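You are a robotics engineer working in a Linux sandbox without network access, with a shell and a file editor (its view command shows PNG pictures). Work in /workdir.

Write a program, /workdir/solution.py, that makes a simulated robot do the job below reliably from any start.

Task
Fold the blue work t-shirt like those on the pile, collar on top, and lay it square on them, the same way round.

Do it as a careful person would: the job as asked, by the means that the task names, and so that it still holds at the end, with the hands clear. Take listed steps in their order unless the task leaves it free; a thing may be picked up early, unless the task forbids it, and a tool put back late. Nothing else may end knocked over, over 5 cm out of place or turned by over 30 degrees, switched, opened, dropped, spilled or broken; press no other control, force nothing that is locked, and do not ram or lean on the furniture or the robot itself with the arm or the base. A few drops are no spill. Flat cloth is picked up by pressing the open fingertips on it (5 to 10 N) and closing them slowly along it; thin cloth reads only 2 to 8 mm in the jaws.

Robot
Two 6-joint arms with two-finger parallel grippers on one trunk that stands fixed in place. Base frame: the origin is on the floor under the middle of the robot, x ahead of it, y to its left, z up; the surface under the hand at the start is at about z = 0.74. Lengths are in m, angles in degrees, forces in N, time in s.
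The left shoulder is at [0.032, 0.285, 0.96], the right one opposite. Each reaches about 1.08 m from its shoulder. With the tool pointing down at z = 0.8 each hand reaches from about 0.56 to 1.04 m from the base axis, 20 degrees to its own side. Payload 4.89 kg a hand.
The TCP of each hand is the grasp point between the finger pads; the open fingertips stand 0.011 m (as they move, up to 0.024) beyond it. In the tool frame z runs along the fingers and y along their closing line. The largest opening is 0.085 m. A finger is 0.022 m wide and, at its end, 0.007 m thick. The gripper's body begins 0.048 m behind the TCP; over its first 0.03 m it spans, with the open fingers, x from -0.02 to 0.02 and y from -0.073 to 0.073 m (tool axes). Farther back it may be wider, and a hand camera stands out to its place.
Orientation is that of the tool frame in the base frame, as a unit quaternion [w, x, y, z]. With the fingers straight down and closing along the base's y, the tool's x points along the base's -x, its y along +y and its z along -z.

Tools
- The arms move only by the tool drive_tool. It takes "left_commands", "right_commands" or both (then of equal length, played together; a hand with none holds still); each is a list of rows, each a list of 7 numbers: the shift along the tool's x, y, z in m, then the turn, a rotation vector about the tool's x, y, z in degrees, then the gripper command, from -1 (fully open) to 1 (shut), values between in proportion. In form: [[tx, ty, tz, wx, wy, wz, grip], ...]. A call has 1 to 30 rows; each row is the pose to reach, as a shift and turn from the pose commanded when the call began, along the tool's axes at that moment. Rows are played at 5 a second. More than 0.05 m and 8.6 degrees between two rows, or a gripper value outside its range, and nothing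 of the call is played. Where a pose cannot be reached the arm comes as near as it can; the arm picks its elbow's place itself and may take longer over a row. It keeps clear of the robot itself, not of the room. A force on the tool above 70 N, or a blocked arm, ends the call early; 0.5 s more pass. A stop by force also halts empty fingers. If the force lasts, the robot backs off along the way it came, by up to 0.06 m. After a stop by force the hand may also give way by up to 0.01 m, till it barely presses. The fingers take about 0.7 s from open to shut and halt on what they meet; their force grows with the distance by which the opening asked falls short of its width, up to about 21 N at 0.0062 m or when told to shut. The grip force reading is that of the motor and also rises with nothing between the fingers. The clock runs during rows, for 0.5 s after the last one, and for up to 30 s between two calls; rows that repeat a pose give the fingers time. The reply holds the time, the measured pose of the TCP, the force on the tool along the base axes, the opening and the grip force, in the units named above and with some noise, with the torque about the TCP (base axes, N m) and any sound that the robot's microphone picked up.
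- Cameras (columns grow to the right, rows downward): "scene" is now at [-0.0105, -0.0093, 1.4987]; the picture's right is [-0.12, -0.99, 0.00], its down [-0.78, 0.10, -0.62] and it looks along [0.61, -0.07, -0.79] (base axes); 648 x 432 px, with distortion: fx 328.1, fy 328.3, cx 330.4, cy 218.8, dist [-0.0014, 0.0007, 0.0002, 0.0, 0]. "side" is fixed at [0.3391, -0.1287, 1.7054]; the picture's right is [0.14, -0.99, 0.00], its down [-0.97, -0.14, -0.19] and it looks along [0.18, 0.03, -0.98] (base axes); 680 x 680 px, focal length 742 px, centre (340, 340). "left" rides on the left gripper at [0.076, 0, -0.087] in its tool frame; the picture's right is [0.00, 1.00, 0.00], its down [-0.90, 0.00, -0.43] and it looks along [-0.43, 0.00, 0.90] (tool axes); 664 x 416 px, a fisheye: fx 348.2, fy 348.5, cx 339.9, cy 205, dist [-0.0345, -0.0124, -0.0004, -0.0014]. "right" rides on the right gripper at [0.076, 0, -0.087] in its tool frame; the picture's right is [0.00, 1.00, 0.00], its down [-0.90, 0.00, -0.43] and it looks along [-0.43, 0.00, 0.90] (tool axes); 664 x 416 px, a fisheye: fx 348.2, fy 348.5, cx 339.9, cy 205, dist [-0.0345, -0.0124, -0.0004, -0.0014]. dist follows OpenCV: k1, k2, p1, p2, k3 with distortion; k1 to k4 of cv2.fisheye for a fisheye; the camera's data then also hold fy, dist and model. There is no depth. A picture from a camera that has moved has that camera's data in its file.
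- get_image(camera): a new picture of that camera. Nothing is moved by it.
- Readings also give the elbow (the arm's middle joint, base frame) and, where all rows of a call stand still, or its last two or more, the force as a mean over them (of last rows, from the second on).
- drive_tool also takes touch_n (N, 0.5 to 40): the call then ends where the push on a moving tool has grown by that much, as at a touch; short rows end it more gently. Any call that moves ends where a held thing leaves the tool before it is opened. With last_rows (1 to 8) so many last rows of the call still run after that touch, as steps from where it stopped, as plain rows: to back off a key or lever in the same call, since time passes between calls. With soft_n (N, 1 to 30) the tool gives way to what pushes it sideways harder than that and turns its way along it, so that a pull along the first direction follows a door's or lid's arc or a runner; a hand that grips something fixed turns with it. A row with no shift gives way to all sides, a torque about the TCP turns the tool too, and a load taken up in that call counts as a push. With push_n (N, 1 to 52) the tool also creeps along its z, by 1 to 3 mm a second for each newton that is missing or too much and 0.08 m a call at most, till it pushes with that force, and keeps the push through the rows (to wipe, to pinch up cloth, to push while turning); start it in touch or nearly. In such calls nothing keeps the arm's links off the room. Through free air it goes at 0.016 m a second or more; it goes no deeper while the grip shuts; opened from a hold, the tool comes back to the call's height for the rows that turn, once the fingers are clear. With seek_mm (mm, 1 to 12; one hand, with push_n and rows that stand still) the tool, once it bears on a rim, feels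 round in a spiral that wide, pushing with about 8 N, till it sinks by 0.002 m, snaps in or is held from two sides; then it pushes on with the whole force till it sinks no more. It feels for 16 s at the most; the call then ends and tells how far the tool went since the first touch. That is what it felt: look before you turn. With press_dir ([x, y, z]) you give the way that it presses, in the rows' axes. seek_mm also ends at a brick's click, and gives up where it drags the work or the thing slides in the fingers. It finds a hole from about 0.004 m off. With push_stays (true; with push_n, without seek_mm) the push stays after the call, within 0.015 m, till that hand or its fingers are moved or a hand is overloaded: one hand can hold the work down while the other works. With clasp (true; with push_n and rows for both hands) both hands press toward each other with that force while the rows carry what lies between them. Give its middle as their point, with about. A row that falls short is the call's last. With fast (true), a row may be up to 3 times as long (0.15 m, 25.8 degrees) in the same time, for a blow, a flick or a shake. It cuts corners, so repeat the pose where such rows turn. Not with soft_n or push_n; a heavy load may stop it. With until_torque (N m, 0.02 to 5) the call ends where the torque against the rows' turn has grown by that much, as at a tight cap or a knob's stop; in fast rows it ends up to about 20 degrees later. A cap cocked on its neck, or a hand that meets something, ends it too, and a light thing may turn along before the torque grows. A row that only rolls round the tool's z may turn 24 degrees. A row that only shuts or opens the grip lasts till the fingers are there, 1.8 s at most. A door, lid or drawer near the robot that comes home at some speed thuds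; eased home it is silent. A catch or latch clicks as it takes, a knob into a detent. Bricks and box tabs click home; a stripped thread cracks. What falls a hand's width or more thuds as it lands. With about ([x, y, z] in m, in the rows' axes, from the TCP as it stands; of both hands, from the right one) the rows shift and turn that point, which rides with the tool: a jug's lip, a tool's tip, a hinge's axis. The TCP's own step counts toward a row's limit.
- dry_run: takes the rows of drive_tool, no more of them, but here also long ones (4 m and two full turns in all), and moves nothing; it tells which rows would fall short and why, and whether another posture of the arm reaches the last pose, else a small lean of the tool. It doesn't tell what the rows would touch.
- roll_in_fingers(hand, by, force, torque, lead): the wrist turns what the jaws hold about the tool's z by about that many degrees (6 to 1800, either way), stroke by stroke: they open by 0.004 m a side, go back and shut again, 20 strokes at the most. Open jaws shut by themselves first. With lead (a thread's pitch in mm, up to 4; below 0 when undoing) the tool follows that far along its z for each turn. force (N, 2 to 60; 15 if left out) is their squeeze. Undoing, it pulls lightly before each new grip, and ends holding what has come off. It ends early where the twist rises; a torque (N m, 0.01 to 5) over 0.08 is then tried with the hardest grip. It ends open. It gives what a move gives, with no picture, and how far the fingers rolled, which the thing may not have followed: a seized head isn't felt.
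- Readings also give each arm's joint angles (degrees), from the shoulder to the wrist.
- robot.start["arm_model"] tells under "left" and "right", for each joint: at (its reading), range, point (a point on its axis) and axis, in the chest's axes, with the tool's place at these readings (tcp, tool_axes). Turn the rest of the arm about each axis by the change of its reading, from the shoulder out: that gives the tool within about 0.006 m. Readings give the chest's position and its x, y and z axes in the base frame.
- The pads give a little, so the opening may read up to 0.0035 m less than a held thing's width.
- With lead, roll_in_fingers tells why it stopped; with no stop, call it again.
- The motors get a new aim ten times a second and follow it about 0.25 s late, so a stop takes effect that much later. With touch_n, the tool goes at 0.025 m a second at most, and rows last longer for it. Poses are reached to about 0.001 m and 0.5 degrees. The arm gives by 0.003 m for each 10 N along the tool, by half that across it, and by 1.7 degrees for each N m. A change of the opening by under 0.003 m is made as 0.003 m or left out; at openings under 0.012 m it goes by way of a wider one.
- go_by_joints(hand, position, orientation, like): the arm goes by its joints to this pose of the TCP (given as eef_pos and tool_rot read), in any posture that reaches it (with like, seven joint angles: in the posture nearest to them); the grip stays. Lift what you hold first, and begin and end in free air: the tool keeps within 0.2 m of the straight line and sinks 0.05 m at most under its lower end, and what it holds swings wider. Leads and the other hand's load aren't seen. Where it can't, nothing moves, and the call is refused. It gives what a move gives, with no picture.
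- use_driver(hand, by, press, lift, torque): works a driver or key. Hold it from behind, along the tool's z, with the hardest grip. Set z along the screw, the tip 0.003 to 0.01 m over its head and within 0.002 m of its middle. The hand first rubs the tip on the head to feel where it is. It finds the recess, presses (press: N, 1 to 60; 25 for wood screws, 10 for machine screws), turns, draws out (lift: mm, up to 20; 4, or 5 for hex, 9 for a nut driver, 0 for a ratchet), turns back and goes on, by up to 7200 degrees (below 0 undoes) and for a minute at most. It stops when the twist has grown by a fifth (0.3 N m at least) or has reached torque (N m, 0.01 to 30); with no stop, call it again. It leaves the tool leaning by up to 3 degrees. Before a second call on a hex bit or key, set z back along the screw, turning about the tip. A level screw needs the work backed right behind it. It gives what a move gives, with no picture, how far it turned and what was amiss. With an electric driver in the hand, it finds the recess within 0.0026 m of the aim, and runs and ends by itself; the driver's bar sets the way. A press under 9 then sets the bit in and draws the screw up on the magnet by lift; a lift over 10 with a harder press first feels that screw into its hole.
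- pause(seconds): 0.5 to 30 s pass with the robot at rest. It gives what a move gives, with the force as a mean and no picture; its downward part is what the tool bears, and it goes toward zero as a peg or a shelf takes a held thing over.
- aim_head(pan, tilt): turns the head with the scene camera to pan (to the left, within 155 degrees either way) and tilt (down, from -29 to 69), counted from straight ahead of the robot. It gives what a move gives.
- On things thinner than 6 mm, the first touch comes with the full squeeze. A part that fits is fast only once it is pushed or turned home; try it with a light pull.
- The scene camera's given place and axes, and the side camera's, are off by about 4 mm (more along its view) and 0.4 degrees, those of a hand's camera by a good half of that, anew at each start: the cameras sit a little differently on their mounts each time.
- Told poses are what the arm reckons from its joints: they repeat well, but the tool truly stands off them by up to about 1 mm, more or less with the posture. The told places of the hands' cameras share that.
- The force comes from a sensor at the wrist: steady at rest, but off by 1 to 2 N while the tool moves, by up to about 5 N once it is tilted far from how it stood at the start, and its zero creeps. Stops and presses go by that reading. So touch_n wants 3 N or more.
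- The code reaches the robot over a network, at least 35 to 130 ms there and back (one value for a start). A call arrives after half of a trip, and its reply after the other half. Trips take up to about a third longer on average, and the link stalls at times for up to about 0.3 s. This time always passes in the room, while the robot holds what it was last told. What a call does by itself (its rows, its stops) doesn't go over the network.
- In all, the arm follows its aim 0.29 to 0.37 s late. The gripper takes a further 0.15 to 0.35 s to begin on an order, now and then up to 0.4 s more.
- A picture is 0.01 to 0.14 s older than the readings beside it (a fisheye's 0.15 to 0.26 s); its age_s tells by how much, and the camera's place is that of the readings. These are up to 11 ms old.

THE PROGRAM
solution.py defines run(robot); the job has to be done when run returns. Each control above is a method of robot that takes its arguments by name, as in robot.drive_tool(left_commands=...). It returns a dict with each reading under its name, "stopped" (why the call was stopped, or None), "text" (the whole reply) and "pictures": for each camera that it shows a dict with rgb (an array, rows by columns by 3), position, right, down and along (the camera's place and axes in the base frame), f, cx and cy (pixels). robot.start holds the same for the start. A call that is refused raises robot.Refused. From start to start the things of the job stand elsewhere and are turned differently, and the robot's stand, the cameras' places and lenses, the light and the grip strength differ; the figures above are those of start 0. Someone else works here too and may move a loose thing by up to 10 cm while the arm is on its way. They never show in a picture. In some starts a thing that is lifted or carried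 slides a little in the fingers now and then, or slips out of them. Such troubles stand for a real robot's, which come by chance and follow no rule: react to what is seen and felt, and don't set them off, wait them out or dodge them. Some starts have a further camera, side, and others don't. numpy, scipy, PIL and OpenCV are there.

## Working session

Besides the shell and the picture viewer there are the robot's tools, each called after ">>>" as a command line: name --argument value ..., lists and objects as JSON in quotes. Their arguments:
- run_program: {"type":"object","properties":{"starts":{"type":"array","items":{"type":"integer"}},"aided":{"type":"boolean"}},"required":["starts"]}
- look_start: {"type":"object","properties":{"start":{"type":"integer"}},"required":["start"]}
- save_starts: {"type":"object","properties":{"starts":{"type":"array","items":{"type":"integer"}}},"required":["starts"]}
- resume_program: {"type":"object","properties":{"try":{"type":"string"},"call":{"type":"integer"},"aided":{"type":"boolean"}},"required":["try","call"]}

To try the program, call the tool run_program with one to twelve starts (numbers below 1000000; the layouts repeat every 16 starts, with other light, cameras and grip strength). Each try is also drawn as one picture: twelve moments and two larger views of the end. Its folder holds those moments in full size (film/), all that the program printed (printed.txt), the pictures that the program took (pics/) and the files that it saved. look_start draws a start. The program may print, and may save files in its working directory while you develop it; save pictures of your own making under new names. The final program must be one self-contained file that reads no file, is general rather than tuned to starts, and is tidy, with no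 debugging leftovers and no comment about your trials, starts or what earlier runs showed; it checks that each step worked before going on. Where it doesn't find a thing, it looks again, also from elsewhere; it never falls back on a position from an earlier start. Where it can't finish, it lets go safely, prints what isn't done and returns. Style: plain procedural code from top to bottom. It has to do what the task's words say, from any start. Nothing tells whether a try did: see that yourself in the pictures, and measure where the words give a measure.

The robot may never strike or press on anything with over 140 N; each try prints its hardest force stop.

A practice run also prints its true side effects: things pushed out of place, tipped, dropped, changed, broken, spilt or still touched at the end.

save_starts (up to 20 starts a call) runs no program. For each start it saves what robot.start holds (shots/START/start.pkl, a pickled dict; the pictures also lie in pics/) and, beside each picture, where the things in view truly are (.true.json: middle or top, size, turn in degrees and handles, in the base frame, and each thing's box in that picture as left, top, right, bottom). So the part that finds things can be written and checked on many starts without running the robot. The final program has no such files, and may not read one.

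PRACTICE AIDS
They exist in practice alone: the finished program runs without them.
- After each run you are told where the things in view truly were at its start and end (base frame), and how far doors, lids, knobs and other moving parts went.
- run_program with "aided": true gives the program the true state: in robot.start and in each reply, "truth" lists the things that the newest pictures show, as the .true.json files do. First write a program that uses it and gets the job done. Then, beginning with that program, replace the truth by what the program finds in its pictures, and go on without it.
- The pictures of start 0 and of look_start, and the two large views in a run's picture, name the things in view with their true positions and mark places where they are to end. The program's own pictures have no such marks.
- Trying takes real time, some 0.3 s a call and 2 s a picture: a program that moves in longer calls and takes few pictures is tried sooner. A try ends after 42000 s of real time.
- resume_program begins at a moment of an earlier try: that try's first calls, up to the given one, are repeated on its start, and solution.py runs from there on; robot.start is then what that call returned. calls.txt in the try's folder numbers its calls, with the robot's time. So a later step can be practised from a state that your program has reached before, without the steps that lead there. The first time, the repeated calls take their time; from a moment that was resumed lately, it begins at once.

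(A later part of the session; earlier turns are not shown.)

```bash
cd /workdir && ls && wc -l main.py solution.py && grep -n "#dbg" main.py | head -80
```

```text
allmock.sh
build.py
cal.py
cam.py
centre.py
crop.py
dev
ed.py
ends.py
fin.py
final.py
geo.py
geo2.py
geo3.py
geo4.py
geo5.py
holds.py
laid.py
laid2.py
laid3.py
main.py
mk.py
mock.py
mont.py
old
outl.py
pics
piles.py
reach.py
real.py
runs
seq.py
shots
sides.py
sim
solution.py
st.py
start0
story.py
t1.py
t10.py
t11.py
t12.py
t13.py
t14.py
t15.py
t16.py
t17.py
t18.py
t19.py
t2.py
t20.py
t21.py
t22.py
t23.py
t24.py
t25.py
t26.py
t27.py
t28.py
t29.py
t3.py
t30.py
t31.py
t32.py
t33.py
t34.py
t35.py
t36.py
t37.py
t38.py
t39.py
t4.py
t40.py
t41.py
t5.py
t6.py
t7.py
t8.py
t9.py
tops.py
track.py
tug.py
tv.py
v
zoom.py
  1604 main.py
  1604 solution.py
  3208 total
7:import time, pickle  #dbg
21:TIME_LIMIT = 800  #dbg
64:def note(*a):  #dbg
65:    with open("log.txt", "a") as f:  #dbg
66:        print(*[np.round(x, 3).tolist() if isinstance(x, (np.ndarray, float)) else x for x in a], file=f)  #dbg
67:def save(name, im):  #dbg
68:    S["n"] = S.get("n", 0) + 1  #dbg
69:    cv2.imwrite(f"d{S['n']:03d}_{name}.png", im)  #dbg
70:def watch_hands(name):  #dbg
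71:    for h in HANDS: save(h + "_" + name, picture(h)["rgb"][..., ::-1])  #dbg
72:def watch(name, point):  #dbg
73:    save("head_" + name, head_picture(point)["rgb"][..., ::-1])  #dbg
74:def topview(name, pic, marks=(), lines=(), z=TABLE + 0.004, other=None):  #dbg
75:    G = GRID[:400, 130:830]; im, best = np.zeros(G.shape[:2] + (3,), "u1"), np.full(G.shape[:2], 99.0)  #dbg
76:    for q in [pic] + [other] * (other is not None):  #dbg
77:        u, v, ok = project(q, level(G, z)); u[~ok] = -9  #dbg
78:        cost = norm(level(G, z) - q["position"], axis=-1) + 100 * ~ok + 5 * cv2.remap(q["arms"], u.astype("f4"), v.astype("f4"), cv2.INTER_NEAREST)  #dbg
79:        im[cost < best] = cv2.remap(q["rgb"][..., ::-1].copy(), u.astype("f4"), v.astype("f4"), cv2.INTER_LINEAR)[cost < best]; best = np.minimum(best, cost)  #dbg
80:    px = lambda m: (int(cell_of(m)[1]) - 130, int(cell_of(m)[0]))  #dbg
81:    for m in marks: cv2.circle(im, px(m), 3, (0, 0, 255), 1)  #dbg
82:    for l in lines: cv2.polylines(im, [np.array([px(m) for m in l], np.int32)], True, (0, 255, 255), 1)  #dbg
83:    save(name, im[::-1, ::-1])  #dbg
336:        t0 = time.time()  #dbg
339:        extra = [l for l in reply["text"].split("\n") if l and not l.startswith(("left_", "right_", "time_s", "chest", "head", "left joints", "right joints", "truth"))]  #dbg
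340:        if extra: note("   >>", " / ".join(extra)[:300])  #dbg
341:        note(f"t={reply['time_s']:.1f} n={len(next(iter(parts.values())))} real={time.time() - t0:.0f}", *[f"| {h[0]} {np.round(reply[h+'_eef_pos'],3)} F{reply[h+'_wrist_force']} w={reply[h+'_grip_width']}" for h in HANDS])  #dbg
411:    if most <= 0.015 or any(ks): note("travel", ks, most)  #dbg
533:    for t in reply.get("truth", []):  #dbg
534:        if t["name"].startswith("blue"): S["truth"] = t; note("   truth", camera, t.get("own_corners"), t.get("neck"), t.get("lies_open"), t.get("top_z"))  #dbg
535:    S["piletruth"] = [(t["centre"], t["yaw"] + 90) for t in reply.get("truth", []) if t["name"].startswith("folded")]  #dbg
544:    S["pk"] = S.get("pk", 0) + 1; pickle.dump({"now": {k: v for k, v in S["now"].items() if k not in ("pictures", "truth", "text")}, "camera": camera, "pile": S["pile"], "bench": S["bench"], "truth": S.get("truth"), "pos": pic["position"], "piletruth": S.get("piletruth"), "pic": {**reply["pictures"][camera], "rgb": cv2.imencode(".png", pic["rgb"])[1]}}, open(f"p{S['pk']:03d}_{camera}.pkl", "wb")); note("   pic", S["pk"], camera); S["dbgpic"] = pic  #dbg
658:    note("lead", lead, light.sum())  #dbg
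678:        note("survey", [(np.round(GRID[b].mean(0), 3).tolist(), round(b.sum() * CELL ** 2, 3)) for b in found], np.array(fill))  #dbg
684:            note("pile", S["pile"], "bench", {k: round(float(v), 3) for k, v in S["bench"].items()})  #dbg
828:            note("no grasp", targets)  #dbg
834:        for h in targets: note("target", h, *targets[h], "->", *(found[h] or ()))  #dbg
860:    note("sweep", length, *[f"{h} {turns[h][:, 2].round(2)} {ends[h][1][:, 2].round(2)}" for h in HANDS])  #dbg
891:    note("hanging", float(depth[found[0]].max()), 0, max(ys) - min(ys))  #dbg
1020:    note("hem?", width, rough, np.abs(edge[:, 1]).max(), along, S["newer"], grown(~seen, 4)[cell_of(left)])  #dbg
1036:    topview("hem" if hem else "tip", S["dbgpic"], hem or [tip])  #dbg
1051:    topview("collar", S["dbgpic"], [peak, shoulder])  #dbg
1053:        note("no shoulder", peak, shoulder)  #dbg
1168:    note("side", fit, "guess", guess, "faults", np.array([max((error - 0.0025) / 0.0012, 0), (norm(corner - fit[:2]) - np.hypot(HALF_BODY, LENGTH)) / 0.04, norm(tip - sleeve_end(fit)) / 0.075, wrap(fit[2] - guess[2]) / 10, np.abs((far - fit[:2]) @ inward - SIDE_FOLD).max(initial=0) / NEAT]), "face", face_up, error)  #dbg
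1169:    topview("rough" if rough > 1 else "front" if face_up else "flat", pics["left"], [corner, tip], [placed(np.concatenate([PATTERN[::-1] * [-1, 1], PATTERN]), fit)], other=pics["right"])  #dbg
1227:    note("slack", slack)  #dbg
1237:    note("far fold", far, bearing(toward), "fit", fit, "flap", *flap.values())  #dbg
1251:    note("near fold", near[0], bearing(near[1]), "short", *short.values())  #dbg
1260:    topview("strip", pics["right"], other=pics["left"])  #dbg
1274:    note("strip", fit, "length", length, "width", (far[0] - near[0]) @ leftward(axis))  #dbg
1276:    note("halves", np.percentile(halves, [0, 10, 50, 90, 100]))  #dbg
1294:        save(h + "_look", pic["rgb"][..., ::-1])  #dbg
1303:    note("shoulders", *found, "guess", placed([0, top_edge(span / 2)], guess))  #dbg
1316:    note("hem pull", pull, *[f"{h} {pose(h)[1][:, 2].round(2)} {yaw_of(pose(h)[1]):.0f}" for h in HANDS])  #dbg
1326:    watch_hands("hem")  #dbg
1347:            note("pile trouble")  #dbg
1354:        note("pile seen", found, norm(corners[0] - corners[1]), S.get("piletruth"))  #dbg
1422:    note("pile goal", goal)  #dbg
1441:    note("last grip", start, span, *[turns[h][:, 2] for h in HANDS])  #dbg
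1444:    note("banks", *[float(np.degrees(np.arcsin(pose(h)[1][:2, 2] @ leftward(heading(S["pile"][2] - 1.5))) - np.arcsin(turns[h][1, 2]))) for h in HANDS], *[pose(h)[1][:, 2] for h in HANDS])  #dbg
1470:    save("pile", pic["rgb"][..., ::-1])  #dbg
1487:    note("top view", *view.values())  #dbg
1497:    save("collar", S["dbgpic"]["rgb"][..., ::-1])  #dbg
1507:    note("collar", places[np.unravel_index(match.argmax(), match.shape)] + [0, COLLAR_DEPTH], match.max())  #dbg
1525:    note("verdict", np.array(list(faults.values())), worst)  #dbg
1526:    if S["now"]["time_s"] < 400: raise Trouble("once more")  #dbg
1576:        note("TROUBLE", trouble)  #dbg
1577:        if not isinstance(trouble, Trouble): note(__import__("traceback").format_exc())  #dbg
1603:    watch("end", at(S["pile"], TABLE))  #dbg
```

```bash
cd /workdir && sed -n 1,420p main.py
```

```text
"""Fold the loose t-shirt and lay it on the pile.

The hands pass the shirt from hold to hold till it lies flat with its print down, fold in its sides, fold the hem
up to the shoulders and let the packet down on the pile with the collar on top. A pile that only one hand can
reach is pushed nearer for that and put back afterwards. A result that is not neat is taken up and done again.
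"""
import time, pickle  #dbg
from itertools import islice, product

import cv2
import numpy as np
from numpy.linalg import norm
from scipy import ndimage
from scipy.spatial.transform import Rotation

HANDS = ("left", "right")
OTHER = {"left": "right", "right": "left"}
OUT = {"left": 1.0, "right": -1.0}
UP = np.array([0.0, 0.0, 1.0])
TIME_LIMIT = 1700
TIME_LIMIT = 800  #dbg

# The robot: the arms' links and feet, the head, and how far up the fingers cloth is held.
UPPER, FORE, OFFSET, WRIST, TOOL = 0.425, 0.392, 0.127, 0.1, 0.242
FOOT = {"left": np.array([0.06, 0.42, 0.96]), "right": np.array([0.06, -0.42, 0.96])}
HEAD = np.array([-0.03, 0.0, 1.48])
BITE = 0.011
LEFT_HAND_LEAST_Y = -0.25

# The bench, and the cells into which pictures of it are drawn.
TABLE = 0.74
CELL = 0.003
GRID = np.stack(np.meshgrid(np.arange(0.1, 1.6, CELL), np.arange(-1.4, 1.3, CELL), indexing="ij"), -1)

# Half of the flat shirt's outline from the middle of the neck to the middle of the hem: across, down from the top.
PATTERN = np.array([(0, 0.018), (0.025, 0.016), (0.05, 0.01), (0.072, 0), (0.21, 0.064), (0.372, 0.155), (0.3, 0.277),
                    (0.24, 0.262), (0.238, 0.675), (0, 0.675)])
HALF_BODY, LENGTH = PATTERN[-2]
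SLEEVE_TIP = PATTERN[5]
COLLAR_DEPTH = 0.105

# A folded shirt, and by how much a neat one may differ from it.
FOLDED_WIDTH, FOLDED_LENGTH = 0.286, 0.372
PILE_TOP = TABLE + 0.04
NEAT = 0.025

# The sides are folded in somewhat farther than on the pile, since they widen again while the shirt hangs.
STRIP = 0.264
SIDE_FOLD = STRIP / 2 + 0.002
HEM_BELOW_TOP = 0.035
FOLD_GRIP = STRIP / 2 - 0.036

# The search radius of a target that may as well be an edge as a corner.
ANY_TIP = 0.1

# The robot, its latest readings and what has been found out so far.
S = {}


class Trouble(Exception):
    """A step did not work."""


def note(*a):  #dbg
    with open("log.txt", "a") as f:  #dbg
        print(*[np.round(x, 3).tolist() if isinstance(x, (np.ndarray, float)) else x for x in a], file=f)  #dbg
def save(name, im):  #dbg
    S["n"] = S.get("n", 0) + 1  #dbg
    cv2.imwrite(f"d{S['n']:03d}_{name}.png", im)  #dbg
def watch_hands(name):  #dbg
    for h in HANDS: save(h + "_" + name, picture(h)["rgb"][..., ::-1])  #dbg
def watch(name, point):  #dbg
    save("head_" + name, head_picture(point)["rgb"][..., ::-1])  #dbg
def topview(name, pic, marks=(), lines=(), z=TABLE + 0.004, other=None):  #dbg
    G = GRID[:400, 130:830]; im, best = np.zeros(G.shape[:2] + (3,), "u1"), np.full(G.shape[:2], 99.0)  #dbg
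    for q in [pic] + [other] * (other is not None):  #dbg
        u, v, ok = project(q, level(G, z)); u[~ok] = -9  #dbg
        cost = norm(level(G, z) - q["position"], axis=-1) + 100 * ~ok + 5 * cv2.remap(q["arms"], u.astype("f4"), v.astype("f4"), cv2.INTER_NEAREST)  #dbg
        im[cost < best] = cv2.remap(q["rgb"][..., ::-1].copy(), u.astype("f4"), v.astype("f4"), cv2.INTER_LINEAR)[cost < best]; best = np.minimum(best, cost)  #dbg
    px = lambda m: (int(cell_of(m)[1]) - 130, int(cell_of(m)[0]))  #dbg
    for m in marks: cv2.circle(im, px(m), 3, (0, 0, 255), 1)  #dbg
    for l in lines: cv2.polylines(im, [np.array([px(m) for m in l], np.int32)], True, (0, 255, 255), 1)  #dbg
    save(name, im[::-1, ::-1])  #dbg
# ---------------------------------------------------------------- geometry

def unit(v):
    v = np.asarray(v, float)
    return v / (norm(v) + 1e-12)


def heading(deg):
    return np.array([np.cos(np.radians(deg)), np.sin(np.radians(deg))])


def bearing(v):
    return float(np.degrees(np.arctan2(v[1], v[0])))


def wrap(deg, period=360.0):
    return (deg + period / 2) % period - period / 2


def leftward(v):
    return np.array([-v[1], v[0]])


def at(xy, z):
    return np.array([xy[0], xy[1], z])


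def level(xy, z):
    return np.concatenate([xy, np.full(xy.shape[:-1] + (1,), z)], -1)


def turned(axis, deg):
    return Rotation.from_rotvec(unit(axis) * np.radians(deg)).as_matrix()


def placed(points, fit):
    """Points (across, along) on the bench for a fit: x and y of their origin and the bearing of along.

    A shirt's fit runs from the middle of its top to the hem, the pile's from its middle to the collar."""
    points, along = np.asarray(points, float), heading(fit[2])
    return np.asarray(fit[:2]) + points[..., :1] * leftward(along) + points[..., 1:] * along


def placed_row(first, last, fit, count=12):
    return placed(np.linspace(first, last, count), fit)


def along_line(corners, spacing):
    """Evenly spaced points on a chain of straight lines."""
    lengths = np.concatenate([[0], np.cumsum(norm(np.diff(corners, axis=0), axis=1))])
    s = np.linspace(0, lengths[-1], int(lengths[-1] / spacing) + 1)
    return np.stack([np.interp(s, lengths, corners[:, k]) for k in (0, 1)], -1)


def crossing(first, second):
    """Where two lines (point, direction) meet."""
    return first[0] + first[1] * np.linalg.solve(np.column_stack([first[1], -second[1]]), second[0] - first[0])[0]


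def farthest(points, way, depth=0.012):
    """The tip of a patch of points in a direction."""
    along = points @ way
    return points[(along > along.max() - depth) & (norm(points - points[along.argmax()], axis=1) < 0.04)].mean(0)


def box_of(points):
    """Middle, long axis, length and width of the smallest rectangle round some points."""
    middle, size, angle = cv2.minAreaRect(np.asarray(points, np.float32))
    return np.array(middle, float), heading(angle + (90 if size[0] < size[1] else 0)), max(size), min(size)


# ---------------------------------------------------------------- the arms

def down(yaw=0.0, tilt=0.0):
    """Tool pointing down, jaws closing across the heading yaw, fingers tilted toward that heading."""
    return turned(UP, yaw) @ turned([0, -1, 0], tilt) @ np.diag([-1.0, 1.0, -1.0])


def yaw_of(R):
    return bearing(R[:, 1]) - 90


def fingertip(width):
    """How far the fingertips stand beyond the TCP at this opening."""
    return np.sqrt(0.0572 ** 2 - (width / 2 - 0.0049) ** 2) - 0.0326


def posture(hand, p, R):
    """Joint places of an arm for a tool pose; span is the distance from shoulder to wrist."""
    wrist = np.asarray(p) - TOOL * R[:, 2]
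    d = wrist - FOOT[hand]
    pan = np.arctan2(d[1], d[0]) + OUT[hand] * np.arcsin(OFFSET / max(np.hypot(d[0], d[1]), OFFSET))
    ahead = np.array([np.cos(pan), np.sin(pan), 0.0])
    across = np.cross(UP, ahead)
    link = unit(np.cross(R[:, 2], across))
    cuff = wrist - WRIST * link
    r, h = (cuff - FOOT[hand]) @ ahead, cuff[2] - FOOT[hand][2]
    span = np.hypot(r, h)
    rise = np.arctan2(h, r) + np.arccos(np.clip((UPPER ** 2 + span ** 2 - FORE ** 2) / (2 * UPPER * span), -1, 1))
    roll = np.degrees(np.arctan2(-R[:, 0] @ np.cross(link, R[:, 2]), -R[:, 0] @ link))
    return {"span": span, "roll": roll, "wrist": wrist, "cuff": cuff, "inward": -OUT[hand] * across,
            "elbow": FOOT[hand] + UPPER * (np.cos(rise) * ahead + np.sin(rise) * UP)}


def limbs(hand, p, R, width):
    """The arm as capsules (end, end, radius): four of the fingers, three of the hand, then on to the foot."""
    a = posture(hand, p, R)
    side, foot, elbow, cuff = a["inward"], FOOT[hand], a["elbow"], a["cuff"]
    half, z = width / 2, R[:, 2]
    parts = []
    for y in (R[:, 1], -R[:, 1]):
        parts += [(p + y * (half + 0.004) + z * (fingertip(width) - 0.006), p + y * (half + 0.008) - z * 0.02, 0.015),
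                  (p + y * (half + 0.015) - z * 0.03, p + y * (half / 2 + 0.03) - z * 0.08, 0.024)]
    return parts + [(p - z * 0.07, p - z * 0.1, 0.035), (p - z * 0.095, p - z * 0.095 + R[:, 0] * 0.08, 0.026),
                    (a["wrist"] - z * 0.02, p - z * 0.09, 0.052), (cuff, a["wrist"], 0.06),
                    (cuff - side * OFFSET, cuff + side * 0.02, 0.058), (elbow, cuff - side * OFFSET, 0.058),
                    (elbow + side * 0.16, elbow, 0.075), (foot + side * 0.138, elbow + side * 0.131, 0.066),
                    (foot, foot + side * 0.17, 0.075), (foot - UP * 0.15, foot, 0.08)]


def beads(parts):
    """Capsules as rows of spheres: x, y, z, radius."""
    return np.array([[*(a + (b - a) * s), r] for a, b, r in parts
                     for s in np.linspace(0, 1, int(norm(b - a) / (0.6 * r)) + 2)])


def gap(a, b):
    """The least room between two sets of spheres."""
    return float((norm(a[:, None, :3] - b[None, :, :3], axis=-1) - a[:, None, 3] - b[None, :, 3]).min())


def reaches(hand, p, R, floor=TABLE):
    """Whether an arm can take a pose with its hand above the floor and its links clear of pile, walls and trunk."""
    a = posture(hand, p, R)
    if not (0.175 <= a["span"] <= 0.803 and abs(a["roll"]) < 168):
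        return False
    back, right = S["bench"].get("back", np.inf), S["bench"].get("right", -np.inf)
    for k, (*ends, radius) in enumerate(limbs(hand, p, R, 0.045)[4:10]):
        lowest = floor + 0.006 if k < 3 else PILE_TOP + 0.02
        if any(min(z - lowest, back - 0.02 - x, y - right, np.hypot(x, y) - 0.08) < radius for x, y, z in ends):
            return False
    return True


def leaned(hand, p, R, limit=90):
    """R leaned away from the arm's foot just as far as it takes to reach p; None where p is out of reach."""
    axis = np.cross(at(np.asarray(p) - FOOT[hand], 0), UP)
    for angle in sorted(range(-30, limit + 1, 2), key=abs):
        if reaches(hand, p, turned(axis, angle) @ R):
            return turned(axis, angle) @ R
    return None


def spot(hand, p, yaw=0.0):
    """A pose at p with the tool as upright as the arm's reach allows, drawn in where p is too far."""
    p = np.asarray(p, float)
    for _ in range(60):
        R = leaned(hand, p, down(yaw))
        if R is not None:
            return p, R
        p = p + 0.01 * unit(FOOT[hand] + [0.45, 0, 0] - p)
    raise Trouble("a place is out of reach")


def park(hand):
    """A pose beside the work from which the arm hides little of the bench."""
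    return (*spot(hand, [0.42, 0.62 if hand == "left" else -0.4, 1.05]), 0.045)


def best_pair(options, width, before):
    """Of each hand's options (cost, place, turn) the cheapest two that keep the arms apart, or None.

    They also have to keep apart at the poses that the function before gives for them."""
    arms = {}
    pairs = product(*([(h, k) for k in range(len(options[h]))] for h in HANDS))
    for pair in sorted(pairs, key=lambda keys: sum(options[h][k][0] for h, k in keys)):
        for h, k in pair:
            if (h, k) not in arms:
                _, p, R = options[h][k]
                arms[h, k] = [beads(limbs(h, *one, width)) for one in ((p, R), before(h, p, R))]
        if all(gap(a, b) > 0.02 for a, b in zip(arms[pair[0]], arms[pair[1]])):
            return {h: options[h][k][1:] for h, k in pair}
    return None


# ---------------------------------------------------------------- readings

def take(reply):
    """Keep the readings of a reply."""
    if "left_eef_pos" in reply:
        S["now"] = reply
    return reply


def time_left():
    return TIME_LIMIT - S["now"]["time_s"]


def pose(hand):
    w, x, y, z = S["now"][hand + "_tool_rot"]
    return np.array(S["now"][hand + "_eef_pos"], float), Rotation.from_quat([x, y, z, w]).as_matrix()


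def fingertips(hand):
    p, R = pose(hand)
    return p + R[:, 2] * fingertip(0.0)


def held_point(hand):
    """Where the fingertips would be if the tool stood upright about the cloth between the pads."""
    return fingertips(hand) - BITE * (pose(hand)[1][:, 2] + UP)


def in_hand():
    """Where the hands hold the cloth over the bench, and how the tools are turned."""
    return {h: held_point(h)[:2] for h in HANDS}, {h: pose(h)[1] for h in HANDS}


def opening(hand):
    return S["now"][hand + "_grip_width"]


def holds(hand):
    return S["jaw"][hand] == 0 and opening(hand) > 0.0012


def both_hold():
    return all(holds(h) for h in HANDS)


def tension():
    """The force with which the cloth draws the hands toward each other."""
    return (S["now"]["right_wrist_force"][1] - S["now"]["left_wrist_force"][1]) / 2


# ---------------------------------------------------------------- motion

def commands(hand, path):
    """Rows (place, turn, opening) as the robot takes them: from the tool's present pose."""
    p0, R0 = pose(hand)
    found, last = [], np.zeros(3)
    for p, R, width in path:
        spin = Rotation.from_matrix(R0.T @ R).as_rotvec(degrees=True)
        last = spin - 360 * unit(spin) if norm(spin - last) > 180 else spin
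        found.append([float(v) for v in (*R0.T @ (p - p0), *last, np.clip(1 - 2 * width / 0.085, -1, 1))])
    return found


def play(paths, **options):
    """Play rows (place, turn, opening) for one or both hands; returns why it stopped, if it did."""
    for first in range(0, len(next(iter(paths.values()))), 30):
        parts = {h: path[first:first + 30] for h, path in paths.items()}
        t0 = time.time()  #dbg
        reply = take(S["robot"].drive_tool(**{h + "_commands": commands(h, parts[h]) for h in parts}, **options))
        S["jaw"].update({h: part[-1][2] for h, part in parts.items()})
        extra = [l for l in reply["text"].split("\n") if l and not l.startswith(("left_", "right_", "time_s", "chest", "head", "left joints", "right joints", "truth"))]  #dbg
        if extra: note("   >>", " / ".join(extra)[:300])  #dbg
        note(f"t={reply['time_s']:.1f} n={len(next(iter(parts.values())))} real={time.time() - t0:.0f}", *[f"| {h[0]} {np.round(reply[h+'_eef_pos'],3)} F{reply[h+'_wrist_force']} w={reply[h+'_grip_width']}" for h in HANDS])  #dbg
        if reply["stopped"]:
            return reply["stopped"]
        if any(norm(pose(h)[0] - part[-1][0]) > 0.015 for h, part in parts.items()):
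            return "fell short"
    return None


def spin_between(hand, p0, R0, p, R):
    """The turn from one pose to another, the long way round where the short one passes the wrist's stop."""
    spin = Rotation.from_matrix(R0.T @ R).as_rotvec()
    first, middle, last = (posture(hand, p0 + (p - p0) * s, R0 @ Rotation.from_rotvec(spin * s).as_matrix())["roll"]
                           for s in (0, 0.5, 1))
    return spin - 2 * np.pi * unit(spin) if abs(middle - (first + last) / 2) > 130 else spin


def rows(ways, step):
    """Rows from the present poses through waypoints (place, turn[, opening]), the hands in step."""
    last = {h: pose(h) for h in ways}
    width = dict(S["jaw"])
    paths = {h: [] for h in ways}
    for k in range(len(next(iter(ways.values())))):
        legs, count = {}, 1
        for h, way in ways.items():
            (p0, R0), (p, R) = last[h], way[k][:2]
            width[h] = way[k][2] if len(way[k]) > 2 else width[h]
            spin = spin_between(h, p0, R0, p, R)
            count = max(count, int(np.ceil(max(norm(p - p0) / step, np.degrees(norm(spin)) / max(7.8, 170 * step)))))
            legs[h], last[h] = (p0, R0, p, spin), (p, R)
        for h, (p0, R0, p, spin) in legs.items():
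            paths[h] += [(p0 + (p - p0) * s, R0 @ Rotation.from_rotvec(spin * s).as_matrix(), width[h])
                         for s in np.arange(1, count + 1) / count]
    return paths


def move(ways, step=0.045, rest=0, **options):
    """Go through waypoints in rows of this length and wait there for some rows; returns why it stopped, if it did."""
    paths = {h: path + path[-1:] * rest for h, path in rows(ways, step).items()}
    why = play(paths, **options, **({"fast": True} if step > 0.046 else {}))
    if why and (why == "fell short" or "left the tool" in why):
        why = play(rows({h: way[-1:] for h, way in ways.items()}, min(step, 0.045)), **options)
    return why


def room_along(ways):
    """The least room between the arms on the way through waypoints for both hands."""
    paths = rows(ways, 0.05)
    return min(gap(beads(limbs("left", *a)), beads(limbs("right", *b))) for a, b in zip(paths["left"], paths["right"]))


def travel(goals, clear=0.12, rest=1):
    """Raise open hands clear of the cloth and take them to their goals (place, turn, opening), the arms apart."""
    options = {}
    for h in HANDS:
        p, R = pose(h)
        high = p + R[:, 2] * max(TABLE + clear - p[2], 0) / min(R[2, 2], -0.5)
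        turn = leaned(h, high, R)
        risen = (high, R if turn is None else turn)
        if h in goals:
            options[h] = [[risen, via, goals[h]] for via in (goals[h], risen, park(h))]
        else:
            options[h] = [[(p, R)] * 3] + ([] if holds(h) else [[risen, park(h), park(h)]])
    best, most = None, -np.inf
    for ks in sorted(product(*(range(len(options[h])) for h in HANDS)), key=sum):
        ways = {h: options[h][k][:3 if any(ks) else 2] for h, k in zip(HANDS, ks)}
        room = room_along(ways)
        if room > most + 0.002:
            best, most = {h: ways[h] for h, k in zip(HANDS, ks) if k or h in goals}, room
        if most > 0.015:
            break
    if most <= 0.015 or any(ks): note("travel", ks, most)  #dbg
    if most < min(0.002, room_along({h: [pose(h)] for h in HANDS}) - 0.002):
        raise Trouble("the arms are in each other's way")
    return move(best, step=0.08, rest=rest)


def set_jaws(hands, width):
    play({h: [(*pose(h), width)] for h in hands})
```

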